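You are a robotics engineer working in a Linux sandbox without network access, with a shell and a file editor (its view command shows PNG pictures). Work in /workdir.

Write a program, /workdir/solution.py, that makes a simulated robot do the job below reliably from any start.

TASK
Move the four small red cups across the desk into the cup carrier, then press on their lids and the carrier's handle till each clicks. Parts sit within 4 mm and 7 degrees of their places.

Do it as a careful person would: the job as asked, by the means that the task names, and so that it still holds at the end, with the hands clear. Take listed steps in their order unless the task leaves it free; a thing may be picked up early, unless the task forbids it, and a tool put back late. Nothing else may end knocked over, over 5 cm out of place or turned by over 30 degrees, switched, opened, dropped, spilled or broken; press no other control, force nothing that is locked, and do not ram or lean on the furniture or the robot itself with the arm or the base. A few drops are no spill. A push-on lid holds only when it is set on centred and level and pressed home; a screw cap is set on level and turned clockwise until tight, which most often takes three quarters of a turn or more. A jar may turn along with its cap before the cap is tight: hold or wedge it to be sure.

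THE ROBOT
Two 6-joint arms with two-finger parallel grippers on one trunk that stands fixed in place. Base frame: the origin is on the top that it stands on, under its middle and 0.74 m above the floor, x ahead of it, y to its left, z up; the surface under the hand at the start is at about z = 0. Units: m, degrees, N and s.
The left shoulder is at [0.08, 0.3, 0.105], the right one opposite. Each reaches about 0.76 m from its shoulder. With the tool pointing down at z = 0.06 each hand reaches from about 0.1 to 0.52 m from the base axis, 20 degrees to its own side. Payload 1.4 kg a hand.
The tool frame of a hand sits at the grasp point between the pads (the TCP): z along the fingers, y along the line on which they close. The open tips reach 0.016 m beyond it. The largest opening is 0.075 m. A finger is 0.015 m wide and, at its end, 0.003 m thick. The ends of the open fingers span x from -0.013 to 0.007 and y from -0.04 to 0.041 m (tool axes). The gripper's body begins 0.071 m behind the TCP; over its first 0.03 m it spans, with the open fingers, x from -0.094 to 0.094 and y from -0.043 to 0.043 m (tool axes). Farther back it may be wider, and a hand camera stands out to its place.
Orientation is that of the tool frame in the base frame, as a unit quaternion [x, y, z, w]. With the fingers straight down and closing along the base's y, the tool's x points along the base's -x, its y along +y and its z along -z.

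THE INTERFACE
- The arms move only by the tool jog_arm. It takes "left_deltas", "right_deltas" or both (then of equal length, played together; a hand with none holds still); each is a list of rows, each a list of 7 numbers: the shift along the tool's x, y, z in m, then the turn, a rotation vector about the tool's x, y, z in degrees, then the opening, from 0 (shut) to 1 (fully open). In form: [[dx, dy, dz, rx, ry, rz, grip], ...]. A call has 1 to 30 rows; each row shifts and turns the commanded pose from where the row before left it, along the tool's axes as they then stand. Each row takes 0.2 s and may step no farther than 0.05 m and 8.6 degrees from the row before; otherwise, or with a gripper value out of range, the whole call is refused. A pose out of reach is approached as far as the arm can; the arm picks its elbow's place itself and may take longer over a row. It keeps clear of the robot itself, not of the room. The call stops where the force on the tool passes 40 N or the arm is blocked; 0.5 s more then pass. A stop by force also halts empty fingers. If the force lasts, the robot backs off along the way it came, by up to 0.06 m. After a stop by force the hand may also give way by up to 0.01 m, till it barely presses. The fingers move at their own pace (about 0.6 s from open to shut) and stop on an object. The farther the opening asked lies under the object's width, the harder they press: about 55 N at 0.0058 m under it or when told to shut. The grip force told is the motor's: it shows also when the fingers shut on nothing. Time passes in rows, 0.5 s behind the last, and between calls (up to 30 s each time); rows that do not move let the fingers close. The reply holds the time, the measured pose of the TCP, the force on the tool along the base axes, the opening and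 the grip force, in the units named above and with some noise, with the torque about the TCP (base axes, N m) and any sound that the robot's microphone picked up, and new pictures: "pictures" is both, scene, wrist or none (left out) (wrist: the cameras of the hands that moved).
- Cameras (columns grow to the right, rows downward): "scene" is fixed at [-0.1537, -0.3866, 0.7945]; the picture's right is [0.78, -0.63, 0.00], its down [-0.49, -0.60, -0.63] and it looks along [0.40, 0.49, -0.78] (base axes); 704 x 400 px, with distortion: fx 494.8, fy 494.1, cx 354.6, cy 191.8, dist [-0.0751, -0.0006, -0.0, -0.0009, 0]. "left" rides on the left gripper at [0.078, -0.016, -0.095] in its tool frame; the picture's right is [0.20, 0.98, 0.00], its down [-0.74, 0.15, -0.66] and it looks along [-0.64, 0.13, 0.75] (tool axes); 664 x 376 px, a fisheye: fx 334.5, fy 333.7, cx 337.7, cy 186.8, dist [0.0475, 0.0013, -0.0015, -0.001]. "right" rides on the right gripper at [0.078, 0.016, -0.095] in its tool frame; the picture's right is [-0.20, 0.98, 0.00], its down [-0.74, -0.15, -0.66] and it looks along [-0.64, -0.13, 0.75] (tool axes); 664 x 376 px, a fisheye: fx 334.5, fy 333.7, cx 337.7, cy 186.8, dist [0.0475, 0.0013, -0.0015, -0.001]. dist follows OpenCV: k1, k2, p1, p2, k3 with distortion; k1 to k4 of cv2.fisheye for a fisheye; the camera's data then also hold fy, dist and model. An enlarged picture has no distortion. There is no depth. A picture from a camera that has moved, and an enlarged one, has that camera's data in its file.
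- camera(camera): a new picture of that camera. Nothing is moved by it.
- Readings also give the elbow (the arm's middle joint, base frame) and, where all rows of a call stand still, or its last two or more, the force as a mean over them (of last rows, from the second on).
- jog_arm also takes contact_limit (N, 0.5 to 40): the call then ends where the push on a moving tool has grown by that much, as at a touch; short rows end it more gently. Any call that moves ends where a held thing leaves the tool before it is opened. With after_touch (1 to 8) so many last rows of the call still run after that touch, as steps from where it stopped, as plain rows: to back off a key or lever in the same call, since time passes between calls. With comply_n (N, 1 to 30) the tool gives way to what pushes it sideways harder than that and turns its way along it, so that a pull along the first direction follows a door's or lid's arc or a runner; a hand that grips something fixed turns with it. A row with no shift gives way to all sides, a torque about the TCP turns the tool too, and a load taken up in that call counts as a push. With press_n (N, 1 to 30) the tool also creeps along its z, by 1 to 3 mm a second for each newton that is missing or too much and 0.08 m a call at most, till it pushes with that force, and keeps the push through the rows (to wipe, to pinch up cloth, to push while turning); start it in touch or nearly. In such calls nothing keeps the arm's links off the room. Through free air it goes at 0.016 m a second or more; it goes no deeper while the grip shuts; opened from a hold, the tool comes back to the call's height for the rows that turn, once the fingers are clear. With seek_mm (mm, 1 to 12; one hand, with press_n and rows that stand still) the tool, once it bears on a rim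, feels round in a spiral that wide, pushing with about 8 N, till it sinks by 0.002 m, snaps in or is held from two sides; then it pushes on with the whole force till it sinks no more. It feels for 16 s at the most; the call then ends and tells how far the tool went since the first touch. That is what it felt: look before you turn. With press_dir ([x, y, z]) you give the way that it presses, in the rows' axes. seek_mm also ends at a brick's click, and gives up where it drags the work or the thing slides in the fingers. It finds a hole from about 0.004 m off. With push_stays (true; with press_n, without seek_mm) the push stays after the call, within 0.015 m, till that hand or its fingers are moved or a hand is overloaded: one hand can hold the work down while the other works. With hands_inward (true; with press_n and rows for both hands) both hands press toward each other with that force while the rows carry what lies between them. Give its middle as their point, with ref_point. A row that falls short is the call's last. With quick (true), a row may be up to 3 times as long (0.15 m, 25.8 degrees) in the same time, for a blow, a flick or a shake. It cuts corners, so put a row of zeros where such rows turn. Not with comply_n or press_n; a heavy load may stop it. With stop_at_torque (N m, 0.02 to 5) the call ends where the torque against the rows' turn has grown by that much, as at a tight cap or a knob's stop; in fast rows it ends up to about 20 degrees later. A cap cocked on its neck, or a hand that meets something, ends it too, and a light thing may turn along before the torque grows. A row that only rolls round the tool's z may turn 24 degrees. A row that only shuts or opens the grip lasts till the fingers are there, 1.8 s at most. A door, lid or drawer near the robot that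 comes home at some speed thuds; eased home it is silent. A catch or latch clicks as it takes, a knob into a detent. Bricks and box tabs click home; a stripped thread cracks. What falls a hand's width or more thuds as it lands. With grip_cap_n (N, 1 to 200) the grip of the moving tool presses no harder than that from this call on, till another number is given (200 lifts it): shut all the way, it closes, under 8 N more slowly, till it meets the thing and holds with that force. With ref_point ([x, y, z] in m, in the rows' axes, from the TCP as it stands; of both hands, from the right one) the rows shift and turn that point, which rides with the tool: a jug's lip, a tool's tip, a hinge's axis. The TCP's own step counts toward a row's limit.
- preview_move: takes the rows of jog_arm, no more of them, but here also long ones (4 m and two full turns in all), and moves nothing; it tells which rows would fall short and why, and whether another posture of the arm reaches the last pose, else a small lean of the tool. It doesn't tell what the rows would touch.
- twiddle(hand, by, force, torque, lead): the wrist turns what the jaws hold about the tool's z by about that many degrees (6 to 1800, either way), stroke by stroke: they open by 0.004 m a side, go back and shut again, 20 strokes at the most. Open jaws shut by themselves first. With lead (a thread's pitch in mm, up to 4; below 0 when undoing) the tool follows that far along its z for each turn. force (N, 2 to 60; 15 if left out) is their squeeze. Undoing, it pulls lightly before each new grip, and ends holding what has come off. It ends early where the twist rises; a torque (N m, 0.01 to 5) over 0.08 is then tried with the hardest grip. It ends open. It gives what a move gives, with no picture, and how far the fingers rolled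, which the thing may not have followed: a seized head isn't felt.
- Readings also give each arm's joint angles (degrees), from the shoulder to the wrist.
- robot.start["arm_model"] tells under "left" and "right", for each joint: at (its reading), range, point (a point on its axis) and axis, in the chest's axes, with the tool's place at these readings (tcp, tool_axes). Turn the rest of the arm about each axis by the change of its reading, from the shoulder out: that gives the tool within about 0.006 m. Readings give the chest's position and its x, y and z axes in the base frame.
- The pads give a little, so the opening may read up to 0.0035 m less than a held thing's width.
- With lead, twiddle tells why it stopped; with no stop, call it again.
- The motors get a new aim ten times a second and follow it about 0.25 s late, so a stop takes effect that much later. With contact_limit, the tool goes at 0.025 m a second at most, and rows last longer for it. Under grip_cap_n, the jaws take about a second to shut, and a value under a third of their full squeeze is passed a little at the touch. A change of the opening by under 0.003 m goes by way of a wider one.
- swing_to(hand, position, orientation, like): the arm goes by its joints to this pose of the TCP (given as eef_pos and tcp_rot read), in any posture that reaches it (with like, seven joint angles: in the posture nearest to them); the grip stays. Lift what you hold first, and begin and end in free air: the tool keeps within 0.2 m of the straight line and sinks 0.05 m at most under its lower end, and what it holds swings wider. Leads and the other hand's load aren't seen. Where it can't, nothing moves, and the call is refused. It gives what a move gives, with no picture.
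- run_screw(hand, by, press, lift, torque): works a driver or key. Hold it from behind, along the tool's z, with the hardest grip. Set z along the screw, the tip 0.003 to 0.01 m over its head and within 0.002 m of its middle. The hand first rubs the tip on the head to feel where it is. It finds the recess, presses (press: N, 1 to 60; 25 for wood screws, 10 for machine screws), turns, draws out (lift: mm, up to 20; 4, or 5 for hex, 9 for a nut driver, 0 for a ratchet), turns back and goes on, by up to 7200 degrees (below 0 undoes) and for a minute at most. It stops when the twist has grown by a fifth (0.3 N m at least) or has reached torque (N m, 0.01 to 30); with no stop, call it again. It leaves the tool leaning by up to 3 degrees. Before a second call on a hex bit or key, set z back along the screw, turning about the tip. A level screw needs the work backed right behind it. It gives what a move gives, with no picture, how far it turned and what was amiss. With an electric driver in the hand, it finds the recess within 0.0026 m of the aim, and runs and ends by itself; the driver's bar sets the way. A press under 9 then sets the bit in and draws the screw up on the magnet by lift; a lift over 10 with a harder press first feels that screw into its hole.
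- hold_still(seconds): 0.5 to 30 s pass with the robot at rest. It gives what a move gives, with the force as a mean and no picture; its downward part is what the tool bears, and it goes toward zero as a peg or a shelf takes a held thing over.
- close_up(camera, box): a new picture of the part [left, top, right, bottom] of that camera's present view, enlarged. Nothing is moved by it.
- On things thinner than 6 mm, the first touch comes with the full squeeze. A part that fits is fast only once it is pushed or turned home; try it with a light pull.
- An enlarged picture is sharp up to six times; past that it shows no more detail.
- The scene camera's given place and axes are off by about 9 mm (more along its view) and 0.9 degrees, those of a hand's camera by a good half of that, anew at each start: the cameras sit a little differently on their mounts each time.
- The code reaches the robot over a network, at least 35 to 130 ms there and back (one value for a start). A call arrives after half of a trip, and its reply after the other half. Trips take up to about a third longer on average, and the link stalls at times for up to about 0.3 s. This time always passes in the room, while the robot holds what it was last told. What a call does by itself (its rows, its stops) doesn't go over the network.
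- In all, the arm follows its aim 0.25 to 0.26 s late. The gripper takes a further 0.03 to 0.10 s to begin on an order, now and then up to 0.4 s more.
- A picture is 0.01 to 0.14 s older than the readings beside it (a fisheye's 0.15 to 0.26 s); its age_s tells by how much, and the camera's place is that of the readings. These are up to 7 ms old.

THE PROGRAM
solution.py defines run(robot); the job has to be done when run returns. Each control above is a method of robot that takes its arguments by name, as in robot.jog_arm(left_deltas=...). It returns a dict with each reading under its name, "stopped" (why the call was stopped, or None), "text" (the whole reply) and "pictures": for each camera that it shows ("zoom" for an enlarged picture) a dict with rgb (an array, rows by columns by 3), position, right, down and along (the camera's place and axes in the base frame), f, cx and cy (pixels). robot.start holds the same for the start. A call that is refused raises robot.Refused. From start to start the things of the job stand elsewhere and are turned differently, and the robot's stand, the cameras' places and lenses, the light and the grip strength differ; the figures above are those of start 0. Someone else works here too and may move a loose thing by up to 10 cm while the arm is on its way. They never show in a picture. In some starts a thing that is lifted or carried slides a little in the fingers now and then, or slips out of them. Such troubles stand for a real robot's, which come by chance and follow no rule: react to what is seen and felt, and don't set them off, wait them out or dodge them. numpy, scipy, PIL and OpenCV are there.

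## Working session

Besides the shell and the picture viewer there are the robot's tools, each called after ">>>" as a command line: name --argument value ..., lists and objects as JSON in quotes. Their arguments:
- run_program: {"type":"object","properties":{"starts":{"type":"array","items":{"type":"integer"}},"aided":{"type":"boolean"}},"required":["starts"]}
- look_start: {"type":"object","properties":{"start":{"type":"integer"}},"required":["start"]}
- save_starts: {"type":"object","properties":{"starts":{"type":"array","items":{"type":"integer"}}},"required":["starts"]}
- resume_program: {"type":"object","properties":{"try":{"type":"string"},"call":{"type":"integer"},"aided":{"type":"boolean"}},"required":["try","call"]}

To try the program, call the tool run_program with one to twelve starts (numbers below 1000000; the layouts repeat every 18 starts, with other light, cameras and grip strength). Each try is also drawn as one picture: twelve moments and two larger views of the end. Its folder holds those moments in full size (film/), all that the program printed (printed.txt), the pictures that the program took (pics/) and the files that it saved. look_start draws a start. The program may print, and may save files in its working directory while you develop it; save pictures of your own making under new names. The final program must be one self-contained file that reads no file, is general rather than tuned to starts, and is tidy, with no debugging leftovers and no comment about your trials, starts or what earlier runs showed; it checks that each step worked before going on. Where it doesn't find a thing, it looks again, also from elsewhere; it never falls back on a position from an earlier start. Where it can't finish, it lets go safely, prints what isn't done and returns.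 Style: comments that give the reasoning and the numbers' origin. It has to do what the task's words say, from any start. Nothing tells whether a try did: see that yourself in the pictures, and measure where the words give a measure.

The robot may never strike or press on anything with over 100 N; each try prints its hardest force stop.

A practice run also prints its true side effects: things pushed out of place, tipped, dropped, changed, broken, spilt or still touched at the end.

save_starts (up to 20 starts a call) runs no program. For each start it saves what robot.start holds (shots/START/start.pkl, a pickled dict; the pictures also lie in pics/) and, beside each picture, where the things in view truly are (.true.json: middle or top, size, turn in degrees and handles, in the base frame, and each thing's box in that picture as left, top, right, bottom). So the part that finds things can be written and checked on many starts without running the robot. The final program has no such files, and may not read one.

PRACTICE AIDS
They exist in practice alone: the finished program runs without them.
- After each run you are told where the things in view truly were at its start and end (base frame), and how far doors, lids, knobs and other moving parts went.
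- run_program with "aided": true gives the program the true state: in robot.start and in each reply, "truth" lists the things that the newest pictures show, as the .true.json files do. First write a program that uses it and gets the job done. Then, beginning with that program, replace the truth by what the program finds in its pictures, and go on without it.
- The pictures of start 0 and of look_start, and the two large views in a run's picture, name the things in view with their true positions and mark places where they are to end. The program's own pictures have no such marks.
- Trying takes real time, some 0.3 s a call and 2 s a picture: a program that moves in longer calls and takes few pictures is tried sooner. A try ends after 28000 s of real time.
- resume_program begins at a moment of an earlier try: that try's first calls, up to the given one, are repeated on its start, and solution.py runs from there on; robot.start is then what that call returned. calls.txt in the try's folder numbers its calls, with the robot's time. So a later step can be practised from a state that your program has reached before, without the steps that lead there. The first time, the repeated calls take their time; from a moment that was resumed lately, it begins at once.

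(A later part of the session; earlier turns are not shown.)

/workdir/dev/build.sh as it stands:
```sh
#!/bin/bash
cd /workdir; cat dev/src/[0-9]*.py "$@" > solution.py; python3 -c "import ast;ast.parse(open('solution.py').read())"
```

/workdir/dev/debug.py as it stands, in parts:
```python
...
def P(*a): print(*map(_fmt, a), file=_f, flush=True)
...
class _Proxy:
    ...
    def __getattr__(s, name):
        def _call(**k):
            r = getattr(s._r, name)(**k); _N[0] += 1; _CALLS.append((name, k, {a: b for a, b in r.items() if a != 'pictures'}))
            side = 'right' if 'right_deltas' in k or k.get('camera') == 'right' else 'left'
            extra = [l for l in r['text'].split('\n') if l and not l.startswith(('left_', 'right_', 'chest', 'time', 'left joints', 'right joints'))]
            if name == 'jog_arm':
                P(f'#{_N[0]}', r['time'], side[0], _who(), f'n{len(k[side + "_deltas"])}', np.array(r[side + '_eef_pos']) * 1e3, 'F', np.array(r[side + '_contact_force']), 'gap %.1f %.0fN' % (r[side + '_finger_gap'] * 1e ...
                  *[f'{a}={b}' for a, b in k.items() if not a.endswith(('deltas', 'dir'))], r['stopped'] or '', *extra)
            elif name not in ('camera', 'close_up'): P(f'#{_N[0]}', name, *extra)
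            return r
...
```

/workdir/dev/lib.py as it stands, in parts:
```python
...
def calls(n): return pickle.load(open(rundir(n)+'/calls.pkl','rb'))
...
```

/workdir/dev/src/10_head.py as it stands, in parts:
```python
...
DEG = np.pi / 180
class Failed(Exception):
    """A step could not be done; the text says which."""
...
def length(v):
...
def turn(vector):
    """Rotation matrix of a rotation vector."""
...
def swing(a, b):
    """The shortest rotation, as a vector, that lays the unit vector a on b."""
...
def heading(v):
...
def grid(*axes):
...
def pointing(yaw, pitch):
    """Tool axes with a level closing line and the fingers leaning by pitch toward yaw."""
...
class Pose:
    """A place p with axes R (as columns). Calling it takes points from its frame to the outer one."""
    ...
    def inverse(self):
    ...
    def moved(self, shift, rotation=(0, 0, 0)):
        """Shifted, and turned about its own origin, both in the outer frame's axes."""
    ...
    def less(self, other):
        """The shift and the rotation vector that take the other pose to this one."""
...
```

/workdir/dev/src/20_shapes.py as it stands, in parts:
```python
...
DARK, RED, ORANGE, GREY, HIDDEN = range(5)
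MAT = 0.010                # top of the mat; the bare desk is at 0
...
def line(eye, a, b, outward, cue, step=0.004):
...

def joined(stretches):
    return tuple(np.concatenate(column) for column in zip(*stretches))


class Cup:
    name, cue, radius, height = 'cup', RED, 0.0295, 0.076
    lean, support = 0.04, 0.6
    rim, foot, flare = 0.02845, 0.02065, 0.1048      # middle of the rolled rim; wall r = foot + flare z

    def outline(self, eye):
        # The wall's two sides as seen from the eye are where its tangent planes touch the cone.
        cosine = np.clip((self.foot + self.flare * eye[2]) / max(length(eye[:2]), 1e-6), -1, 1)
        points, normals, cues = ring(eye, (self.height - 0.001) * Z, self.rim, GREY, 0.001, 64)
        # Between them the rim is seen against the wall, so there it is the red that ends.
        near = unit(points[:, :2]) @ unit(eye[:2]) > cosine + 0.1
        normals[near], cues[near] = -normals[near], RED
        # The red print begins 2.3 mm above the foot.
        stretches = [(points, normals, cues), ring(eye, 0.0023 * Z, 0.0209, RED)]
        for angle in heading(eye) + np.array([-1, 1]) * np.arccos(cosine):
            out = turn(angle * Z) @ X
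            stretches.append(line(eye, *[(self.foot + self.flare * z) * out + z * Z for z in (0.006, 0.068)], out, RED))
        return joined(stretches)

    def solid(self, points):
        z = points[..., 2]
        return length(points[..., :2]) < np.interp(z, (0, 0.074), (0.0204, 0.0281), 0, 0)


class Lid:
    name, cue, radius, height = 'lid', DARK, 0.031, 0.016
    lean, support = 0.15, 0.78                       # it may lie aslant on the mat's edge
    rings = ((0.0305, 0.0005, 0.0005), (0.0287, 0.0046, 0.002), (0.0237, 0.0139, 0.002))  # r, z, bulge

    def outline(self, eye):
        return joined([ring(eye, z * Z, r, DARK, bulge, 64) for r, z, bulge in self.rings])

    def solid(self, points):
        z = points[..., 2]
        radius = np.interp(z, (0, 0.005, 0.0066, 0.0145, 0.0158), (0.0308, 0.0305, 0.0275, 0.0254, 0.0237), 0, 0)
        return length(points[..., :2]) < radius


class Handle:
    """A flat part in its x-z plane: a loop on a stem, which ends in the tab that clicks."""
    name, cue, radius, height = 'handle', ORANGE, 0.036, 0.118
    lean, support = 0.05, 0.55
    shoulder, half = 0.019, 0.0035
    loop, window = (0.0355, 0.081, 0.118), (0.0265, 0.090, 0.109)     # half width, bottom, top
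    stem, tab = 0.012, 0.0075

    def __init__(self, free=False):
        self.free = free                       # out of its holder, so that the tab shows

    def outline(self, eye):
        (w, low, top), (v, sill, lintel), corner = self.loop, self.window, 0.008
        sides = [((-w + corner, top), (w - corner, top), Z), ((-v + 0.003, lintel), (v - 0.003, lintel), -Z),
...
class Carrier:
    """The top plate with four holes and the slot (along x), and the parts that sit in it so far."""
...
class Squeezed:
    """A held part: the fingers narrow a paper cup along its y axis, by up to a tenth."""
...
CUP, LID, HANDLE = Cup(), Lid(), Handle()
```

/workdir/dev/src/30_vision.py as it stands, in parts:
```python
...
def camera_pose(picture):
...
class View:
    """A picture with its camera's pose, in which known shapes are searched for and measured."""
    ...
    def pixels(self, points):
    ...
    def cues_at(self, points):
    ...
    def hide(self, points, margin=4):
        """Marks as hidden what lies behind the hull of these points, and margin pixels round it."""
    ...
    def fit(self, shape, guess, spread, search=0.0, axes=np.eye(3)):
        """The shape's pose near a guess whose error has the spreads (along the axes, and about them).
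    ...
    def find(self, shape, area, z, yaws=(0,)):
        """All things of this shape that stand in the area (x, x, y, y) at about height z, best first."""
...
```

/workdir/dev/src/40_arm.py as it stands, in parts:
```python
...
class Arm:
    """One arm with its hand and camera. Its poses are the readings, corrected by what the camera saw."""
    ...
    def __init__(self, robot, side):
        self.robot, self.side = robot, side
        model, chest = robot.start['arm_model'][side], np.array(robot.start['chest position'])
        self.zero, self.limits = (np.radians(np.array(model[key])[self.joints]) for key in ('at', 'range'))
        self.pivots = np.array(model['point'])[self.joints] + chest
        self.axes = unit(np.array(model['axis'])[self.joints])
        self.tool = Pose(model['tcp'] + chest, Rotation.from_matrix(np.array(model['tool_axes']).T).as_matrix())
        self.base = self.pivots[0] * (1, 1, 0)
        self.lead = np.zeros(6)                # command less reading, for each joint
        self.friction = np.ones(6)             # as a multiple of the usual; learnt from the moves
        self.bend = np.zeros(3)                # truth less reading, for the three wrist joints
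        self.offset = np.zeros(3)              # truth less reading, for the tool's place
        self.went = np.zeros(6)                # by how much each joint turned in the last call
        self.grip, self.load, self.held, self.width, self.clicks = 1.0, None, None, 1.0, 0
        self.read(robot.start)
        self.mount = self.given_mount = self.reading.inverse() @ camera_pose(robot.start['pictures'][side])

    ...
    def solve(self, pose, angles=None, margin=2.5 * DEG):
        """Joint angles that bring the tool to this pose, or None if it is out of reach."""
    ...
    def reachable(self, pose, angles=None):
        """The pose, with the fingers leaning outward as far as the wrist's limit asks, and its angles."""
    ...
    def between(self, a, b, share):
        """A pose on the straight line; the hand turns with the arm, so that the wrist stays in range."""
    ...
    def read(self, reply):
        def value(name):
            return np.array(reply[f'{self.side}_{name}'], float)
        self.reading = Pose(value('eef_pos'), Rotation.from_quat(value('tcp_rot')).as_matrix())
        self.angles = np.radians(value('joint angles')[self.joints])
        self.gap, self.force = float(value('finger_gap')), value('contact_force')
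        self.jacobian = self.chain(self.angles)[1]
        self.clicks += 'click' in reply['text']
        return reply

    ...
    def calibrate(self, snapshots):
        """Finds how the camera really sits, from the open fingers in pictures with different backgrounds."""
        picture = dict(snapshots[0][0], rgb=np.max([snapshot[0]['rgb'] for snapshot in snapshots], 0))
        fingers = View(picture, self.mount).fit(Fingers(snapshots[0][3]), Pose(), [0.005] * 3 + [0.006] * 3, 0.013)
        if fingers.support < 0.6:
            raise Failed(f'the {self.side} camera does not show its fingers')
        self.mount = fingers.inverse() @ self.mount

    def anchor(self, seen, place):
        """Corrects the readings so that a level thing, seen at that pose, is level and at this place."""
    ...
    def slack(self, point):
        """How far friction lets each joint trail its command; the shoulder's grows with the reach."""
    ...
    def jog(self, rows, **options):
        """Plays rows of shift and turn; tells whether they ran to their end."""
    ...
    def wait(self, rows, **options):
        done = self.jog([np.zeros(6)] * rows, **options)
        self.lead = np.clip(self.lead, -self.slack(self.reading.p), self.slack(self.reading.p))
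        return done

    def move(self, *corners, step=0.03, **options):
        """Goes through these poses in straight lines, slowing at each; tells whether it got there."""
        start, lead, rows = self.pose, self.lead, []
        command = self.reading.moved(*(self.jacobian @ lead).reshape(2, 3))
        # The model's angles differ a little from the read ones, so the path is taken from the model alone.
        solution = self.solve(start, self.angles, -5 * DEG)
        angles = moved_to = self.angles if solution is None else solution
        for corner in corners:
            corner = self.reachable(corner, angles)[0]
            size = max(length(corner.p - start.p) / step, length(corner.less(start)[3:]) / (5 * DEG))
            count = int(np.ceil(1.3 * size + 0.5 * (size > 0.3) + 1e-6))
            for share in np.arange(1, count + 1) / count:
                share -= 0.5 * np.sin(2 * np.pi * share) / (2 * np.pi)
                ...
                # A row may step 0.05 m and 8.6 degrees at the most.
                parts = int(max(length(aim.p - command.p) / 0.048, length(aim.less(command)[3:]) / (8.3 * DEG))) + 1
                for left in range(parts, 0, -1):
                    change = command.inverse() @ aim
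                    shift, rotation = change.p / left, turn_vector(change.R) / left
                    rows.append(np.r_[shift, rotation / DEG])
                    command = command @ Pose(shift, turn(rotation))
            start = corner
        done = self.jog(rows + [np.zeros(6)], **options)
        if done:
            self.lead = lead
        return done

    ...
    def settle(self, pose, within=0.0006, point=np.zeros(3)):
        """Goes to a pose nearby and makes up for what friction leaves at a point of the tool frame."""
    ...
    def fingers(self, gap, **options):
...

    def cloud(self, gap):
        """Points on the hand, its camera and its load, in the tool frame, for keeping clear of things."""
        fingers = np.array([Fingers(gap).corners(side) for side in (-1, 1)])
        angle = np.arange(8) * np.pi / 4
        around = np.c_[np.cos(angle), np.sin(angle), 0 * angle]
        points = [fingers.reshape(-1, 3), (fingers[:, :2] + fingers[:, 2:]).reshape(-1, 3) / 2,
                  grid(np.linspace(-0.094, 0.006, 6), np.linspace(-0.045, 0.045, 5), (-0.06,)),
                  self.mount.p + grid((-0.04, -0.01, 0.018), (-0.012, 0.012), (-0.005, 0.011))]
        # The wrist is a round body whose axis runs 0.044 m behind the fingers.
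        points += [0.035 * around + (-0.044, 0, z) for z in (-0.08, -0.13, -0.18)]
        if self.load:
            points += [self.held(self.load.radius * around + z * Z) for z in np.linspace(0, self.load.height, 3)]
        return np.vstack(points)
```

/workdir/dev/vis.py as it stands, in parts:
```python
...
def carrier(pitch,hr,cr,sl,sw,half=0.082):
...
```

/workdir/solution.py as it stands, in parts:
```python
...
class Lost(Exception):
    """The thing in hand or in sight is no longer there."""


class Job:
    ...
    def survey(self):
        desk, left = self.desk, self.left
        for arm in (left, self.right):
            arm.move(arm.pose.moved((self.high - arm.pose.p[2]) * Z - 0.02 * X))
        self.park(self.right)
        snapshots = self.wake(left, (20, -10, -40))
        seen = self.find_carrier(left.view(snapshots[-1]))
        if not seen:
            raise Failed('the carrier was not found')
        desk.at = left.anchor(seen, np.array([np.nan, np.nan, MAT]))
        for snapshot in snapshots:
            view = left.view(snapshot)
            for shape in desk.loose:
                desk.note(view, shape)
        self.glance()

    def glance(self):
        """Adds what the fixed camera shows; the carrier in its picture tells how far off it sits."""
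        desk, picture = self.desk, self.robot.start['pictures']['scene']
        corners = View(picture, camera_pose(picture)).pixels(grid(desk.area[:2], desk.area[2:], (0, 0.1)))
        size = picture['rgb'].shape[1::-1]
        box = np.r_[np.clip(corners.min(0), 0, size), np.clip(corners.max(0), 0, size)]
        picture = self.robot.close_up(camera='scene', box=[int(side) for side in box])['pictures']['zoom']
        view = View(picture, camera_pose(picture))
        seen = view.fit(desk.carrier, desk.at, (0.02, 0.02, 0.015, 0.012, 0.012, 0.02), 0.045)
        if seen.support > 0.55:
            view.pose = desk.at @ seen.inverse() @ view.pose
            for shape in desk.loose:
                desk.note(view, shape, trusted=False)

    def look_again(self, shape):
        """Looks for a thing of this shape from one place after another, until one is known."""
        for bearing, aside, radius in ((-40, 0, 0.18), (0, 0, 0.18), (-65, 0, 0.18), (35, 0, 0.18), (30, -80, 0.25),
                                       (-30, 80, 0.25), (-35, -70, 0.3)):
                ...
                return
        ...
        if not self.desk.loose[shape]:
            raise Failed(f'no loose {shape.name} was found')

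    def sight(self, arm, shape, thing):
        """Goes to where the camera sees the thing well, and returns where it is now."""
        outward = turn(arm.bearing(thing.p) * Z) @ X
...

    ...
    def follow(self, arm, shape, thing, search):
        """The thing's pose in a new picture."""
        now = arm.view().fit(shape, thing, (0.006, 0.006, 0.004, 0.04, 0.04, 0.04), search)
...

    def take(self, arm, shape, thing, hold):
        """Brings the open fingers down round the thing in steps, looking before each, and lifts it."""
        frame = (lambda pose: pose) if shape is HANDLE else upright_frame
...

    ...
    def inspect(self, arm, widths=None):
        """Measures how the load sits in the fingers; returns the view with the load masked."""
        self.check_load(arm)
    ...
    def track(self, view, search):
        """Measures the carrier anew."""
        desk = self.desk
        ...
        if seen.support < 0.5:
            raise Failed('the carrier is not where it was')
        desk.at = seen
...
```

View /workdir/dev/a.png

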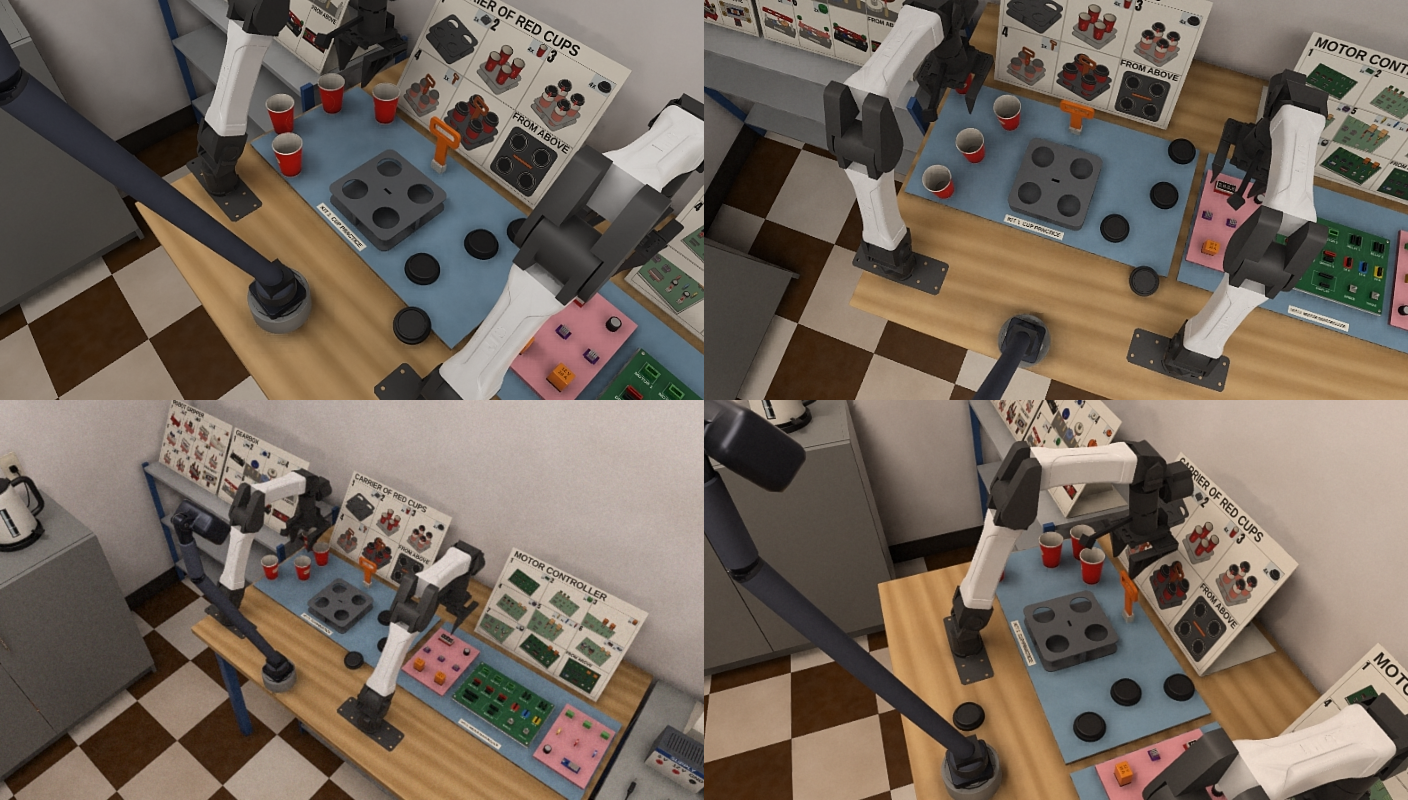

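```bash
cd /workdir/dev; python3 - <<'E'
from lib import *
s,C=calls(13)
print(C[175][2]); print(C[19][2]['text'])
E
cat x1.py; grep -h -o "heard: .*" /workdir/runs/*/log.txt /workdir/runs/*/printed.txt 2>/dev/null| cut -c1-40 | sort | uniq -c
```

```text
{'stopped': None, 'text': "time: 224.7\nleft_eef_pos: [0.2388, 0.0906, 0.0969]\nleft_tcp_rot: [0.408, 0.899, -0.017, 0.158]\nleft_contact_force: [0.1, -1.3, 9.7]\nleft_mean force: [-0.08, -1.11, 7.17]\nleft_moment: [0.03, 0.09, 0.07]\nleft_finger_gap: 0.0604\nleft_gripper_force: 26.0\nleft_joint angles: [53.1, -5.2, 0.0, 115.6, 52.5, 96.9, 3.3]\nleft_elbow: [0.0579, 0.3031, 0.3681]\nright_eef_pos: [0.2567, -0.3942, 0.1788]\nright_tcp_rot: [0.216, 0.972, -0.02, 0.088]\nright_contact_force: [1.1, 0.5, 0.7]\nright_mean force: [0.48, -0.14, 0.17]\nright_moment: [0.01, 0.0, -0.01]\nright_finger_gap: 0.0752\nright_gripper_force: 0.0\nright_joint angles: [-25.5, -10.2, 0.0, 100.6, 79.4, 90.0, -0.5]\nright_elbow: [0.0359, -0.2881, 0.365]\nleft joints allow a turn about the tool's z of: [130.0, -120.0]\nchest position: [-0.0002, -0.0001, 0.1051]\nchest axes: [[1.0, 0.0, 0.0001], [0.0, 1.0, 0.0], [-0.0001, 0.0, 1.0]]\nheard: snap", 'time': 224.7, 'left_eef_pos': [0.2388, 0.0906, 0.0969], 'left_tcp_rot': [0.408, 0.899, -0.017, 0.158], 'left_contact_force': [0.1, -1.3, 9.7], 'left_mean force': [-0.08, -1.11, 7.17], 'left_moment': [0.03, 0.09, 0.07], 'left_finger_gap': 0.0604, 'left_gripper_force': 26.0, 'left_joint angles': [53.1, -5.2, 0.0, 115.6, 52.5, 96.9, 3.3], 'left_elbow': [0.0579, 0.3031, 0.3681], 'right_eef_pos': [0.2567, -0.3942, 0.1788], 'right_tcp_rot': [0.216, 0.972, -0.02, 0.088], 'right_contact_force': [1.1, 0.5, 0.7], 'right_mean force': [0.48, -0.14, 0.17], 'right_moment': [0.01, 0.0, -0.01], 'right_finger_gap': 0.0752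, 'right_gripper_force': 0.0, 'right_joint angles': [-25.5, -10.2, 0.0, 100.6, 79.4, 90.0, -0.5], 'right_elbow': [0.0359, -0.2881, 0.365], "left joints allow a turn about the tool's z of": [130.0, -120.0], 'chest position': [-0.0002, -0.0001, 0.1051], 'chest axes': [[1.0, 0.0, 0.0001], [0.0, 1.0, 0.0], [-0.0001, 0.0, 1.0]], 'heard': 'snap'}
time: 35.1
left_eef_pos: [0.1972, 0.2167, 0.0875]
left_tcp_rot: [0.267, 0.956, -0.018, 0.12]
left_contact_force: [3.1, -1.4, 2.8]
left_moment: [-0.01, 0.1, -0.01]
left_finger_gap: 0.0752
left_gripper_force: 0.0
left_joint angles: [32.9, -28.5, 0.0, 133.5, 61.3, 92.0, 1.5]
left_elbow: [-0.0287, 0.358, 0.337]
left hand out of reach, approached as far as the arm can: row 3 (row 3: the arm would meet the robot's body; short by 0.004 m and 0.0 degrees)
right_eef_pos: [0.2576, -0.3938, 0.1791]
right_tcp_rot: [0.217, 0.972, -0.019, 0.084]
right_contact_force: [2.2, -1.0, 1.6]
right_moment: [0.03, 0.04, -0.03]
right_finger_gap: 0.0752
right_gripper_force: 0.0
right_joint angles: [-25.3, -9.8, 0.0, 100.2, 79.6, 90.0, -0.2]
right_elbow: [0.0381, -0.2889, 0.3648]
left joints allow a turn about the tool's z of: [0.0, -120.0]
chest position: [-0.0002, -0.0001, 0.1051]
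chest axes: [[1.0, 0.0, 0.0], [0.0, 1.0, 0.0], [0.0, 0.0, 1.0]]


def _exp(self):
    self.survey(); arm=self.left; rng=np.random.default_rng(0)
    for p in ((0.2,0.25,0.15),(0.26,0.08,0.13),(0.33,-0.04,0.11)):
        p=np.array(p); T=Pose(p,pointing(arm.bearing(p),12*DEG)); self.go(arm,T)
        for n in (1,3,6):
            for k in range(10):
                sgn=rng.choice([-1,1],6); e=arm.solve(T)-arm.solve(arm.pose); sgn=np.where(np.abs(e)>0.5*DEG,np.sign(e),sgn)
                new=sgn*arm.slack*[1,0.6+(length(p-arm.base)-0.2)*2,1,1,1.4,1]; d=new-arm.lead+sgn*rng.uniform(0.1,0.4,6)*DEG; arm.lead=new
                w=(arm.jacobian@d).reshape(2,3)@arm.reading.R/n
                arm.jog([np.r_[w[0],w[1]/DEG]]*n+[np.zeros(6)])
    self.grip_force[CUP]=2
    try: self.fetch(CUP)
    except Lost: pass
    for f in (3,4,6,9,3):
        arm.fingers(0,grip_cap_n=f); arm.jog([np.zeros(6)]*5); arm.view()
    arm.move(arm.pose.moved(-0.024*Z)); arm.fingers(0.075); arm.move(arm.pose.moved(0.03*Z)); arm.view()
Job.run=_exp
      2 heard: snap
```

```bash
cd /workdir/dev; cp -r src src_v1; python3 - <<'E'
import re
def sub(f,a,b,n=1):
    s=open(f).read(); assert s.count(a)>=1,(f,a); open(f,'w').write(s.replace(a,b) if n==0 else s.replace(a,b,n))
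A='src/40_arm.py'
sub(A,"self.clicks += 'click' in reply['text']","self.clicks += any(sound in str(reply.get('heard')) for sound in ('click', 'snap'))")
sub(A,'''    def move(self, *corners, step=0.03, **options):
        """Goes through these poses in straight lines, slowing at each; tells whether it got there."""
        start, lead, rows = self.pose, self.lead, []
        command = self.reading.moved(*(self.jacobian @ lead).reshape(2, 3))
''','''    def move(self, *corners, step=0.03, touch=False):
        """Goes through these poses in straight lines, slowing at each; tells whether it ran to its end.

        With touch the last pose may lie beyond a stop: the soft joints turn the rest of the way into
        a push of about 0.7 N a millimetre, which lasts till the next move.
        """
        start, rows = self.pose, []
        command = self.reading.moved(*(self.jacobian @ self.lead).reshape(2, 3))
        lead = np.clip(self.lead, -self.slack(start.p), self.slack(start.p))
''')
sub(A,'''        done = self.jog(rows + [np.zeros(6)], **options)
        if done:
            self.lead = lead
''','''        done = self.jog(rows + [np.zeros(6)])
        if done:
            self.lead = lead + touch * np.linalg.solve(self.jacobian, start.less(self.pose))
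''')
sub(A,'''        done = self.jog([np.zeros(6)] * rows, **options)
        self.lead = np.clip(self.lead, -self.slack(self.reading.p), self.slack(self.reading.p))
        return done
''','''        return self.jog([np.zeros(6)] * rows, **options)
''')
sub(A,'''        if self.load:
            points += [self.held(self.load.radius * around + z * Z) for z in np.linspace(0, self.load.height, 3)]
        return np.vstack(points)''','''        return np.vstack(points + [self.held(self.load.hull)] if self.load and loaded else points)''')
sub(A,"def cloud(self, gap):","def cloud(self, gap, loaded=True):")
sub(A,'''        angle = np.arange(8) * np.pi / 4
        around = np.c_[np.cos(angle), np.sin(angle), 0 * angle]
''','')
sub(A,"points += [0.035 * around + (-0.044, 0, z) for z in (-0.08, -0.13, -0.18)]","points.append(hoops((0.035, -0.08), (0.035, -0.13), (0.035, -0.18)) - 0.044 * X)")
sub(A,"self.grip, self.load, self.held, self.width, self.clicks = 1.0, None, None, 1.0, 0","self.grip, self.load, self.held, self.width, self.clicks = 1.0, None, None, 1.0, 0\n        self.awake = False                     # whether its camera is calibrated")
sub(A,"self.mount = fingers.inverse() @ self.mount","self.mount, self.awake = fingers.inverse() @ self.mount, True")
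S='src/20_shapes.py'
sub(S,'''def joined(stretches):''','''def hoops(*sizes):
    """Eight points on each of these circles (radius, z)."""
    return np.array([(r * np.cos(a), r * np.sin(a), z) for r, z in sizes for a in np.arange(8) * np.pi / 4])


def joined(stretches):''')
sub(S,"    lean, support = 0.04, 0.6\n","    lean, support = 0.04, 0.6\n    hull, gaps, squeeze = hoops((0.022, 0), (0.026, 0.038), (0.03, 0.076)), (0.042, 0.06), 6\n")
sub(S,"    rings = ((0.0305","    hull, gaps, squeeze = hoops((0.031, 0), (0.026, 0.016)), (0.046, 0.064), 30\n    rings = ((0.0305")
sub(S,"    shoulder, half = 0.019, 0.0035\n","    hull = np.vstack([grid((-0.012, 0.012), (0,), (0, 0.04)), grid((-0.036, 0.036), (0,), (0.08, 0.118))])\n    gaps, squeeze = (0.0025, 0.012), 200\n    shoulder, half = 0.019, 0.0035\n")
E
cat > src/50_desk.py <<'E'
# ---------------------------------------------------------------------------------------- desk

class Desk:
    """What is known of the things on the desk, and the ways and grasps that keep clear of them."""
    area = (-0.02, 0.62, -0.30, 0.58)          # what the arms can reach of it: x, x, y, y
    robot = [(0, 0, 0.055, 1.0), (0.06, 0.3, 0.05, 0.2), (0.06, -0.3, 0.05, 0.2)]    # mast and arms' feet

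    def __init__(self):
        self.carrier, self.at, self.home = Carrier(), None, None
        self.loose = {CUP: [], LID: [], HANDLE: []}

    def fixtures(self, points):
        """Distance to the leaflet and to the next kit, which stand fixed about the carrier's first place.

        The leaflet is a sloping board 0.42 m wide whose foot is 0.21 m behind the carrier; the next
        kit's parts, up to 0.055 m high, begin 0.31 m to its right.
        """
        x, y, z = np.moveaxis(points - self.home * (1, 1, 0), -1, 0)
        leaflet = np.maximum((0.21 + 0.5 * z - x) * 0.89, np.abs(y - 0.015) - 0.22)
        return np.minimum(leaflet, np.max([y + 0.31, -0.06 - x, z - 0.055], 0))

    def may_hold(self, point):
        """Whether a loose thing can stand there: not in the carrier, on the robot or in the leaflet's print."""
        return (np.abs(self.at.inverse()(point)[:2]).max() > self.carrier.radius + 0.012
                and all(length(point[:2] - post[:2]) > post[2] + 0.015 for post in self.robot)
                and self.fixtures(point * (1, 1, 0)) > 0)

    def note(self, view, shape, area=None, trusted=True):
        """Enters the things of this shape that the view shows, and returns them."""
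        yaws = np.arange(0, 180, 20) * DEG if shape is HANDLE else (0,)
        found = [pose for pose in view.find(shape, area or self.area, MAT, yaws) if self.may_hold(pose.p)]
        for pose in found:
            same = [old for old in self.loose[shape] if length((old.p - pose.p)[:2]) < 0.045]
            if trusted or not same:
                self.loose[shape] = [old for old in self.loose[shape] if old not in same] + [pose]
        return found

    def forget(self, shape, point):
        self.loose[shape] = [old for old in self.loose[shape] if length((old.p - point)[:2]) > 0.045]

    def posts(self, without=None):
        """Everything in the way as upright cylinders (x, y, radius, top), but for what stands at a point."""
        things = [(shape, pose) for shape, poses in self.loose.items() for pose in poses]
        posts = list(self.robot)
        if self.at:
            things += [(shape, self.at @ Pose(place)) for shape, place in self.carrier.parts]
            posts += [(*p[:2], 0.04, MAT + self.carrier.height) for p in self.at(grid(*[(-0.047, 0, 0.047)] * 2, (0,)))]
        for shape, pose in things:
            if without is not None and length((pose.p - without)[:2]) < 0.03:
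                continue
            if shape is HANDLE:
                posts += [(*p[:2], 0.008, pose.p[2] + shape.height) for p in pose(grid(np.linspace(-0.03, 0.03, 7), (0,), (0,)))]
            else:
                posts.append((*pose.p[:2], shape.radius, pose.p[2] + shape.height))
        return np.array(posts)

    def clearance(self, points, without=None):
        posts = self.posts(without)
        beside = length(points[:, None, :2] - posts[:, :2]) - posts[:, 2]
        above = points[:, 2:] - posts[:, 3]
        gaps = np.where((beside > 0) & (above > 0), np.hypot(beside, above), np.maximum(beside, above))
        return min(gaps.min(), self.fixtures(points).min()) if self.at else gaps.min()

    def route(self, arm, goal):
        """Corners of a way up, across and down to the goal: the shortest that clears everything by 0.02 m."""
        start, cloud, options = arm.pose, arm.cloud(arm.gap), []
        middle = arm.between(start, goal, 0.5)
        outward = turn(arm.bearing(middle.p) * Z) @ X
        lowest = max(start.p[2], goal.p[2])
        for top in np.arange(lowest, max(lowest, 0.23) + 0.005, 0.02):
            for bow in (0, -0.05, -0.1, 0.05):
                corners = [start, middle.moved(bow * outward), goal] if bow else [start, goal]
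                try:
                    corners = [arm.reachable(pose.moved((top - pose.p[2]) * Z), arm.angles)[0] for pose in corners]
                except Failed:
                    continue
                legs = list(zip(corners, corners[1:]))
                poses = [arm.between(a, b, share) for a, b in legs for share in np.linspace(0, 1, 13)]
                clear = min(self.clearance(pose(cloud)) for pose in poses)
                cost = sum(length(b.p - a.p) for a, b in legs) + 2 * top + 30 * max(0.02 - clear, 0)
                options.append((cost, corners))
                if clear >= 0.02:
                    break
            if options and clear >= 0.02:
                break
        if not options:
            raise Failed(f'the {arm.side} hand has no way to {goal.p.round(3)}')
        corners = min(options, key=lambda option: option[0])[1]
        # A rise or a descent of a few millimetres is made on the way across.
        return corners[int(corners[0].p[2] - start.p[2] < 0.004):-1] + [corners[-1]] * int(
            corners[-1].p[2] - goal.p[2] > 0.004) + [goal]

    def grasp(self, arm, shape, thing, seat=None):
        """The best way for this arm to hold the thing, and to bring it to the seat (in the carrier's frame).

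        Returns the hand's clearance and the tool's pose in the thing's frame, or None for it.
        """
        cloud, options, frame = arm.cloud(arm.opening, loaded=False), [], gripping_frame(shape, thing)
        bearing = arm.bearing(thing.p)
        yaws = (0, np.pi) if shape is HANDLE else bearing + np.arange(-90, 91, 15) * DEG
        for pitch, yaw in grid((10, 15, 20, 25, 30), yaws):
            hold = pinch(shape, yaw, pitch * DEG)
            tool = frame @ hold
            clear = min(self.clearance(tool(cloud) + rise * Z, thing.p) for rise in (0, 0.03))
            aside = np.arccos(np.cos(heading(-tool.R[:, 0]) - bearing)) / DEG
            # On a lid that lies aslant the closing line should be level, or a finger lands on the mat.
            slant = abs(tool.R[2, 1]) / DEG
            cost = abs(pitch - 14) / 5 + aside / 30 + slant / 2 - 1000 * min(clear, 0.015)
            options.append((cost, clear, hold, pitch * DEG))
        for _, clear, hold, pitch in sorted(options, key=lambda option: option[0]):
            poses = [(frame @ hold).moved(rise * Z) for rise in (0, 0.03)]
            if seat is not None and shape is not HANDLE:
                place = self.at(seat) + (shape.entry + 0.015) * Z
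                poses.append(Pose(place) @ pinch(shape, arm.bearing(place), pitch - 2 * DEG))
            if all(arm.solve(pose) is not None for pose in poses):
                return clear, hold
        return -1, None


def gripping_frame(shape, thing):
    """A thing's pose; for a round one without its spin, which the camera cannot see."""
    return thing if shape is HANDLE else Pose(thing.p, turn(swing(Z, thing.R[:, 2])))


def pinch(shape, yaw, pitch):
    """The tool's pose in the frame of a thing that it holds."""
    if shape is CUP:
        # The rim is the widest part; it lies 18 mm above the fingertips, in the middle of the pads.
        point, height = np.array([-0.005, 0, -0.002]), CUP.height
    elif shape is LID:
        # The skirt is only 6 mm high, so the tips go down to the desk; they touch 3 mm before they seem to.
        point, height = np.array([0.001, 0, 0.013]), 0.003 + 0.003 * np.cos(pitch) + 0.0055 * np.sin(pitch)
    else:
        # The pads lie across both bars of the loop, so that it cannot swing.
        point, height = np.array([-0.004, 0, 0]), 0.083
    axes = pointing(yaw, pitch)
    return Pose(height * Z - axes @ point, axes)


E
sed -i 's/^    hull, gaps, squeeze = hoops((0.022, 0)\(.*\)$/&\n    entry = 0.0335/; s/^    hull, gaps, squeeze = hoops((0.031, 0)\(.*\)$/&\n    entry = 0.006/; s/^    gaps, squeeze = (0.0025, 0.012), 200/&\n    entry = 0.018/' src/20_shapes.py
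cat > src/60_job.py <<'E'
# ----------------------------------------------------------------------------------------- job

class Lost(Exception):
    """The thing in hand or in sight is no longer there."""


class Job:
    high = 0.18                                # the fingertips pass over the handle, the tallest thing

    def __init__(self, robot):
        self.robot, self.desk = robot, Desk()
        self.left, self.right = Arm(robot, 'left'), Arm(robot, 'right')
        self.arm = self.left                   # the arm at work; the other one waits at its side

    # Looking about.

    def lookout(self, bearing, aside=0, radius=0.18):
        """A high pose from where the camera sees outward; the bearing counts toward the other arm."""
        way = -DEG if self.arm is self.left else DEG
        p = self.arm.base + radius * turn(bearing * way * Z) @ X + self.high * Z
        return Pose(p, pointing((bearing + aside) * way, 10 * DEG))

    def go(self, goal):
        if not self.arm.move(*self.desk.route(self.arm, goal)):
            self.check_load()

    def park(self):
        self.go(self.lookout(-25, radius=0.22))

    def use(self, arm):
        """Makes this the arm at work."""
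        if arm is not self.arm:
            self.park()
            self.arm = arm
        if not arm.awake:
            self.wake()

    def wake(self):
        """Looks round, calibrates the camera on the way, and ties the arm's readings to the carrier."""
        arm, desk = self.arm, self.desk
        snapshots = [(self.robot.start['pictures'][arm.side], arm.reading, arm.jacobian, arm.gap)]
        for bearing in (-20, 10, 40) if arm is self.left else (20, 50):
            self.go(self.lookout(bearing))
            arm.wait(1)
            snapshots.append(arm.snapshot())
        arm.calibrate(snapshots)
        seen = self.find_carrier(arm.view(snapshots[-1]))
        if not seen:
            raise Failed('the carrier was not found')
        desk.at = arm.anchor(seen, desk.at.p if desk.at else np.array([np.nan, np.nan, MAT]))
        desk.home = desk.at.p if desk.home is None else desk.home
        for snapshot in snapshots[1:]:
            view = arm.view(snapshot)
            for shape in desk.loose:
                desk.note(view, shape)

    def find_carrier(self, view):
        desk = self.desk
        yaws = np.arange(-45, 45, 6) * DEG + (heading(desk.at.R[:, 0]) if desk.at else 0)
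        found = view.find(desk.carrier, (0.15, 0.5, -0.12, 0.38), MAT, yaws)
        if not found or desk.at:
            return found[0] if found else None
        # The plate looks the same every quarter turn; only the slot tells which way it lies.
        quarters = [found[0] @ Pose(R=turn(quarter * np.pi / 2 * Z)) for quarter in (0, 1)]
        top = desk.carrier.height
        return max(quarters, key=lambda pose: view.cues_at(pose(grid((-0.0055, 0.0055), (0,), (top,))))[:, DARK].sum())

    def survey(self):
        for arm in (self.left, self.right):
            arm.move(arm.pose.moved((self.high - arm.pose.p[2]) * Z - 0.02 * X))
        self.arm = self.right
        self.use(self.left)
        self.glance()

    def glance(self):
        """Adds what the fixed camera shows; the carrier in its picture tells how far off it sits."""
        desk, picture = self.desk, self.robot.start['pictures']['scene']
        corners = View(picture, camera_pose(picture)).pixels(grid(desk.area[:2], desk.area[2:], (0, 0.1)))
        size = picture['rgb'].shape[1::-1]
        box = np.r_[np.clip(corners.min(0), 0, size), np.clip(corners.max(0), 0, size)]
        picture = self.robot.close_up(camera='scene', box=[int(side) for side in box])['pictures']['zoom']
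        view = View(picture, camera_pose(picture))
        seen = view.fit(desk.carrier, desk.at, (0.02, 0.02, 0.015, 0.012, 0.012, 0.02), 0.045)
        if seen.support > 0.55:
            view.pose = desk.at @ seen.inverse() @ view.pose
            for shape in desk.loose:
                desk.note(view, shape, trusted=False)

    def look_again(self, shape):
        """Looks for a thing of this shape from one place after another, until one is known."""
        left, right = self.left, self.right
        for arm, *place in ((left, 40), (left, 0), (left, 65), (left, -35), (right, 50), (right, 15), (right, 80),
                            (left, -30, 80, 0.25), (left, 30, -80, 0.25), (left, 35, 70, 0.3)):
            if self.desk.loose[shape]:
                return
            self.use(arm)
            self.go(self.lookout(*place))
            self.desk.note(arm.view(), shape)
            if not self.desk.loose[shape]:
                self.glance()
        if not self.desk.loose[shape]:
            raise Failed(f'no loose {shape.name} was found')

    def sight(self, shape, thing):
        """Goes to where the camera sees the thing well, and returns where it is now."""
        arm = self.arm
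        outward = turn(arm.bearing(thing.p) * Z) @ X
        back = np.clip(length((thing.p - arm.base)[:2]) - 0.17, 0, 0.05)
        p = thing.p * (1, 1, 0) - back * outward + (0.06 + MAT + shape.height) * Z
        self.go(Pose(p, pointing(arm.bearing(thing.p), 10 * DEG)))
        view = arm.view()
        area = (thing.p[0] - 0.13, thing.p[0] + 0.13, thing.p[1] - 0.13, thing.p[1] + 0.13)
        self.desk.forget(shape, thing.p)
        found = self.desk.note(view, shape, area)
        if not found:
            raise Lost
        return min(found, key=lambda pose: length(pose.p - thing.p))

    # Taking.

    def follow(self, shape, thing, search):
        """The thing's pose in a new picture."""
        now = self.arm.view().fit(shape, thing, (0.006, 0.006, 0.004, 0.04, 0.04, 0.04), search)
        if now.support < 0.55:
            self.desk.forget(shape, thing.p)
            raise Lost
        return now

    def take(self, shape, thing, hold):
        """Brings the open fingers down round the thing in steps, looking before each, and lifts it."""
        arm = self.arm
        over = shape.height + 0.019 - hold.p[2]                    # the rise that puts the tips at its top
        self.go((gripping_frame(shape, thing) @ hold).moved((over + 0.025) * Z))
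        thing = self.follow(shape, thing, 0.014)
        arm.settle((gripping_frame(shape, thing) @ hold).moved((over + 0.004) * Z), 0.002)
        thing = self.follow(shape, thing, 0.008)
        # The tips stay off the desk while the hand is centred: there they would stick.
        lift = 0.005 * Z * (shape is LID)
        for _ in range(2):
            arm.settle((gripping_frame(shape, thing) @ hold).moved(lift), 0.001)
            thing = self.follow(shape, thing, 0.005)
            grasp = gripping_frame(shape, thing) @ hold
            if length((grasp.p + lift - arm.pose.p) * (1, 1, 0.6)) < 0.002:
                break
        if shape is LID:
            arm.move(grasp.moved(-0.002 * Z), step=0.006, touch=True)
        arm.held = arm.pose.inverse() @ gripping_frame(shape, thing)
        if shape is not HANDLE:                # a round thing's y axis is taken along the closing line
            arm.held.R = arm.held.R @ turn((heading(arm.held.R[1]) - np.pi / 2) * Z)
        arm.fingers(0, grip_cap_n=shape.squeeze)
        arm.wait(2)
        arm.load = shape
        self.desk.forget(shape, thing.p)
        self.check_load()
        arm.move(arm.pose.moved(0.028 * Z), step=0.012)
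        self.inspect(np.arange(0.89, 1.001, 0.015) if shape is CUP else (1,))

    def check_load(self):
        arm = self.arm
        if arm.load and not arm.load.gaps[0] < arm.gap < arm.load.gaps[1]:
            raise Lost

    def inspect(self, widths=None):
        """Measures how the load sits in the fingers; returns the view with the load masked."""
        self.check_load()
        arm = self.arm
        view, tool, shape = arm.view(), arm.pose, arm.load
        # Between flat pads it stays centred; it can slide along them and swing about the closing line.
        spread = (0.002, 0.002, 0.002, 0.02, 0.04, 0.02)
        fits = {width: view.fit(Squeezed(shape, width), tool @ arm.held, spread, 0.005, tool.R)
                for width in ((arm.width,) if widths is None else widths)}
        arm.width = max(fits, key=lambda width: fits[width].merit)
        seen = fits[arm.width]
        arm.held = tool.inverse() @ seen
        view.hide(view.outline(Squeezed(shape, arm.width), seen)[0])
        return view

    # Placing.

    def carry(self, seat, rise):
        """The tool pose at which the load stands square over its seat, turned no more than needed."""
        arm = self.arm
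        place, load = self.desk.at @ Pose(seat + rise * Z), arm.pose @ arm.held
        if arm.load is HANDLE:
            axes = place.R @ turn(np.pi * Z * (place.R[:, 0] @ load.R[:, 0] < 0))
        else:
            axes = turn(swing(load.R[:, 2], place.R[:, 2])) @ load.R
        return Pose(place.p, axes) @ arm.held.inverse()

    def approach(self, seat):
        """Like carry at the seat, with the hand turned about a round load to where it has most room."""
        arm, place, level = self.arm, self.desk.at(seat), self.carry(seat, 0)
        options, cloud = [], arm.cloud(arm.gap + 0.012, loaded=False)
        for aside in () if arm.load is HANDLE else np.arange(-45, 46, 15):
            spin = turn((arm.bearing(place) + aside * DEG - heading(-level.R[:, 0])) * Z)
            tool = Pose(place + spin @ (level.p - place), spin @ level.R)
            if arm.solve(tool.moved((arm.load.entry + 0.008) * Z)) is not None:
                options.append((abs(aside) / 30 - 1000 * min(self.desk.clearance(tool(cloud), place), 0.012), tool))
        return min(options, key=lambda option: option[0])[1] if options else level

    def track(self, view, search):
        """Measures the carrier anew."""
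        desk = self.desk
        seen = view.fit(desk.carrier, desk.at, (0.006, 0.006, 0.005, 0.012, 0.012, 0.025), search)
        if seen.support < 0.5:
            raise Failed('the carrier is not where it was')
        desk.at = seen

    def align(self, seat, heights, within):
        """Brings the load's foot down over the seat by these heights above its entry, looking before each."""
        arm = self.arm
        self.go(self.approach(seat).moved((arm.load.entry + heights[0]) * Z))
        for count, height in enumerate([*heights[1:], heights[-1], heights[-1]]):
            self.track(self.inspect(), 0.005 if count else 0.014)
            aim = self.carry(seat, arm.load.entry + height)
            miss = aim(arm.held.p) - arm.pose(arm.held.p)
            if count >= len(heights) - 2 and length(miss[:2]) < within and abs(miss[2]) < 0.006:
                break
            arm.settle(aim, within / 2 if count >= len(heights) - 2 else within, arm.held.p)

    def press(self, seat, depths):
        """Presses the load home, harder each time, and tells whether it clicked."""
        arm, clicks = self.arm, self.arm.clicks
        arm.move(self.carry(seat, 0), step=0.005, touch=True)
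        for depth in depths:
            if arm.clicks > clicks or arm.force[2] > 25:
                break
            arm.move(self.carry(seat, -depth), step=0.012, touch=True)
        arm.move(arm.pose)
        return arm.clicks > clicks

    def release(self, seat):
        """Lets go of the load in its seat and rises clear of it."""
        arm, shape = self.arm, self.arm.load
        arm.fingers(arm.gap + 0.013)
        arm.load = None
        self.desk.carrier.parts.append((shape, seat))
        arm.move(arm.pose.moved((shape.height + 0.04 + arm.pose(arm.held.p)[2] - arm.pose.p[2]) * Z), step=0.015)
        arm.fingers(arm.opening)
        view = arm.view()
        self.track(view, 0.006)
        view.fit(shape, self.desk.at @ Pose(seat), [0.005] * 3 + [0.1] * 3, 0.005)

    def put_cup(self, seat):
        self.align(seat, (0.025, 0.008, 0.004), 0.0014)
        self.arm.move(self.carry(seat, 0.003), step=0.008)
        self.track(self.inspect(), 0.004)
        self.release(seat)

    def put_lid(self, seat):
        self.align(seat, (0.03, 0.01, 0.004), 0.0012)
        self.press(seat, (0.01, 0.02, 0.03))
        self.track(self.inspect(), 0.004)
        self.release(seat)

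    def put_handle(self, seat):
        self.align(seat, (0.075, 0.03, 0.008, 0.003), 0.001)
        self.press(seat, (0.01, 0.02, 0.03))
        self.track(self.inspect(), 0.004)
        self.release(seat)

    # The whole job.

    def choose(self, shape, seats):
        """Which arm takes which loose thing to which seat."""
        desk, options = self.desk, []
        # The left arm reaches every seat. It fills the far holes first, so that it never reaches over a cup,
        # and leaves the lids near the right arm for last.
        away = self.left.base if shape is CUP else self.right.base
        far = max(seats, key=lambda seat: length(desk.at(seat) - away))
        near = min(seats, key=lambda seat: length(desk.at(seat) - self.right.base))
        for thing in desk.loose[shape]:
            clear = desk.grasp(self.left, shape, thing, far)[0]
            if clear < 0.008 and desk.grasp(self.right, shape, thing, near)[0] > max(clear + 0.002, 0.008):
                options.append((-1, self.right, thing, near))
            elif clear > -1:
                options.append((length(thing.p - self.left.base) + 100 * max(0.012 - clear, 0), self.left, thing, far))
        if not options:
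            raise Failed(f'no {shape.name} is within reach')
        return min(options, key=lambda option: option[0])[1:]

    def fill(self, shape, seats, put):
        seats = [np.array(seat) for seat in seats]
        while seats:
            self.look_again(shape)
            arm, thing, seat = self.choose(shape, seats)
            self.use(arm)
            thing = self.sight(shape, thing)
            hold = self.desk.grasp(arm, shape, thing, seat)[1]
            self.take(shape, thing, hold)
            put(seat)
            seats = [other for other in seats if other is not seat]

    def run(self):
        self.survey()
        holes = self.desk.carrier.holes
        self.fill(CUP, holes, self.put_cup)
        self.fill(LID, holes + (CUP.height - LID.entry) * Z, self.put_lid)
        self.fill(HANDLE, [(self.desk.carrier.height - HANDLE.entry) * Z], self.put_handle)
        self.park()


def run(robot):
    Job(robot).run()
E
cat > x2.py <<'E'


def _shot(self, point, half=0.05):
    pic = self.robot.start['pictures']['scene']; v = View(pic, camera_pose(pic)); u = v.pixels(point); w = half * pic['f'] / length(point - v.pose.p)
    pic = self.robot.close_up(camera='scene', box=[int(u[0] - 1.76 * w), int(u[1] - w), int(u[0] + 1.76 * w), int(u[1] + w)])['pictures']['zoom']
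    View(pic, camera_pose(pic))
def _exp(self):
    self.survey(); arm = self.left; seat = (self.desk.carrier.height - HANDLE.entry) * Z
    thing = self.sight(HANDLE, self.desk.loose[HANDLE][0])
    self.take(HANDLE, thing, self.desk.grasp(arm, HANDLE, thing, seat)[1])
    _shot(self, arm.pose(arm.held.p) + 0.02 * Z)
    self.align(seat, (0.075, 0.03, 0.008, 0.003), 0.001)
    _shot(self, arm.pose(arm.held.p))
    P('clicked', self.press(seat, (0.01, 0.02, 0.03)))
    _shot(self, arm.pose(arm.held.p))
    self.track(self.inspect(), 0.004)
    self.release(seat)
    self.park()
Job.run = _exp
E
sed -i "s/'left joints', 'right joints'/'left joints', 'right joints'/" debug.py; ./build.sh dev/x2.py dev/debug.py
```

```text
(no output)
```

>>> run_program --starts '[13]'

```text
start 13: the program ran to its end; ended at 88 s after 62 calls; force stops 0; side effects: none; picture: runs/014_start13/film.png
truly, at the start (base frame, m): small red cup middle [0.38, 0.321, 0.048], turned 8.0 degrees; small red cup middle [0.388, 0.192, 0.048], turned -120.0 degrees; small red cup middle [0.287, 0.224, 0.048], turned 90.0 degrees; small red cup middle [0.195, 0.21, 0.048], turned 85.0 degrees; small black lid middle [0.34, -0.1, 0.018], turned -90.0 degrees; small black lid middle [0.312, -0.198, 0.018], turned -113.0 degrees; small black lid middle [0.225, -0.103, 0.018], turned -90.0 degrees; small black lid middle [0.218, -0.196, 0.018], turned -90.0 degrees; carrier handle middle [0.415, 0.045, 0.071], turned -90.0 degrees; display module middle [0.38, -0.305, 0.022], turned -90.0 degrees; encoder knob middle [0.38, -0.38, 0.028], turned -90.0 degrees; driver module middle [0.31, -0.281, 0.024], turned -90.0 degrees; driver module middle [0.31, -0.334, 0.024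], turned -90.0 degrees; driver module middle [0.31, -0.387, 0.024], turned -90.0 degrees; plug-in relay middle [0.24, -0.3, 0.033], turned -90.0 degrees; plug-in relay middle [0.24, -0.375, 0.033], turned -90.0 degrees
truly, at the end (base frame, m): small red cup middle [0.38, 0.321, 0.048], turned 8.0 degrees; small red cup middle [0.388, 0.192, 0.048], turned -120.0 degrees; small red cup middle [0.287, 0.224, 0.048], turned 90.0 degrees; small red cup middle [0.195, 0.21, 0.048], turned 85.0 degrees; small black lid middle [0.34, -0.1, 0.018], turned -90.0 degrees; small black lid middle [0.312, -0.198, 0.018], turned -113.0 degrees; small black lid middle [0.225, -0.103, 0.018], turned -90.0 degrees; small black lid middle [0.218, -0.196, 0.018], turned -90.0 degrees; carrier handle middle [0.275, 0.045, 0.088], turned -90.0 degrees; plug-in relay middle [0.24, -0.375, 0.033], turned -90.0 degrees; driver module middle [0.31, -0.387, 0.024], turned -90.0 degrees; plug-in relay middle [0.24, -0.3, 0.033], turned -90.0 degrees; driver module middle [0.31, -0.334, 0.024], turned -90.0 degrees; encoder knob middle [0.38, -0.38, 0.028], turned -90.0 degrees; driver module middle [0.31, -0.281, 0.024], turned -90.0 degrees; display module middle [0.38, -0.305, 0.022], turned -90.0 degrees
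```

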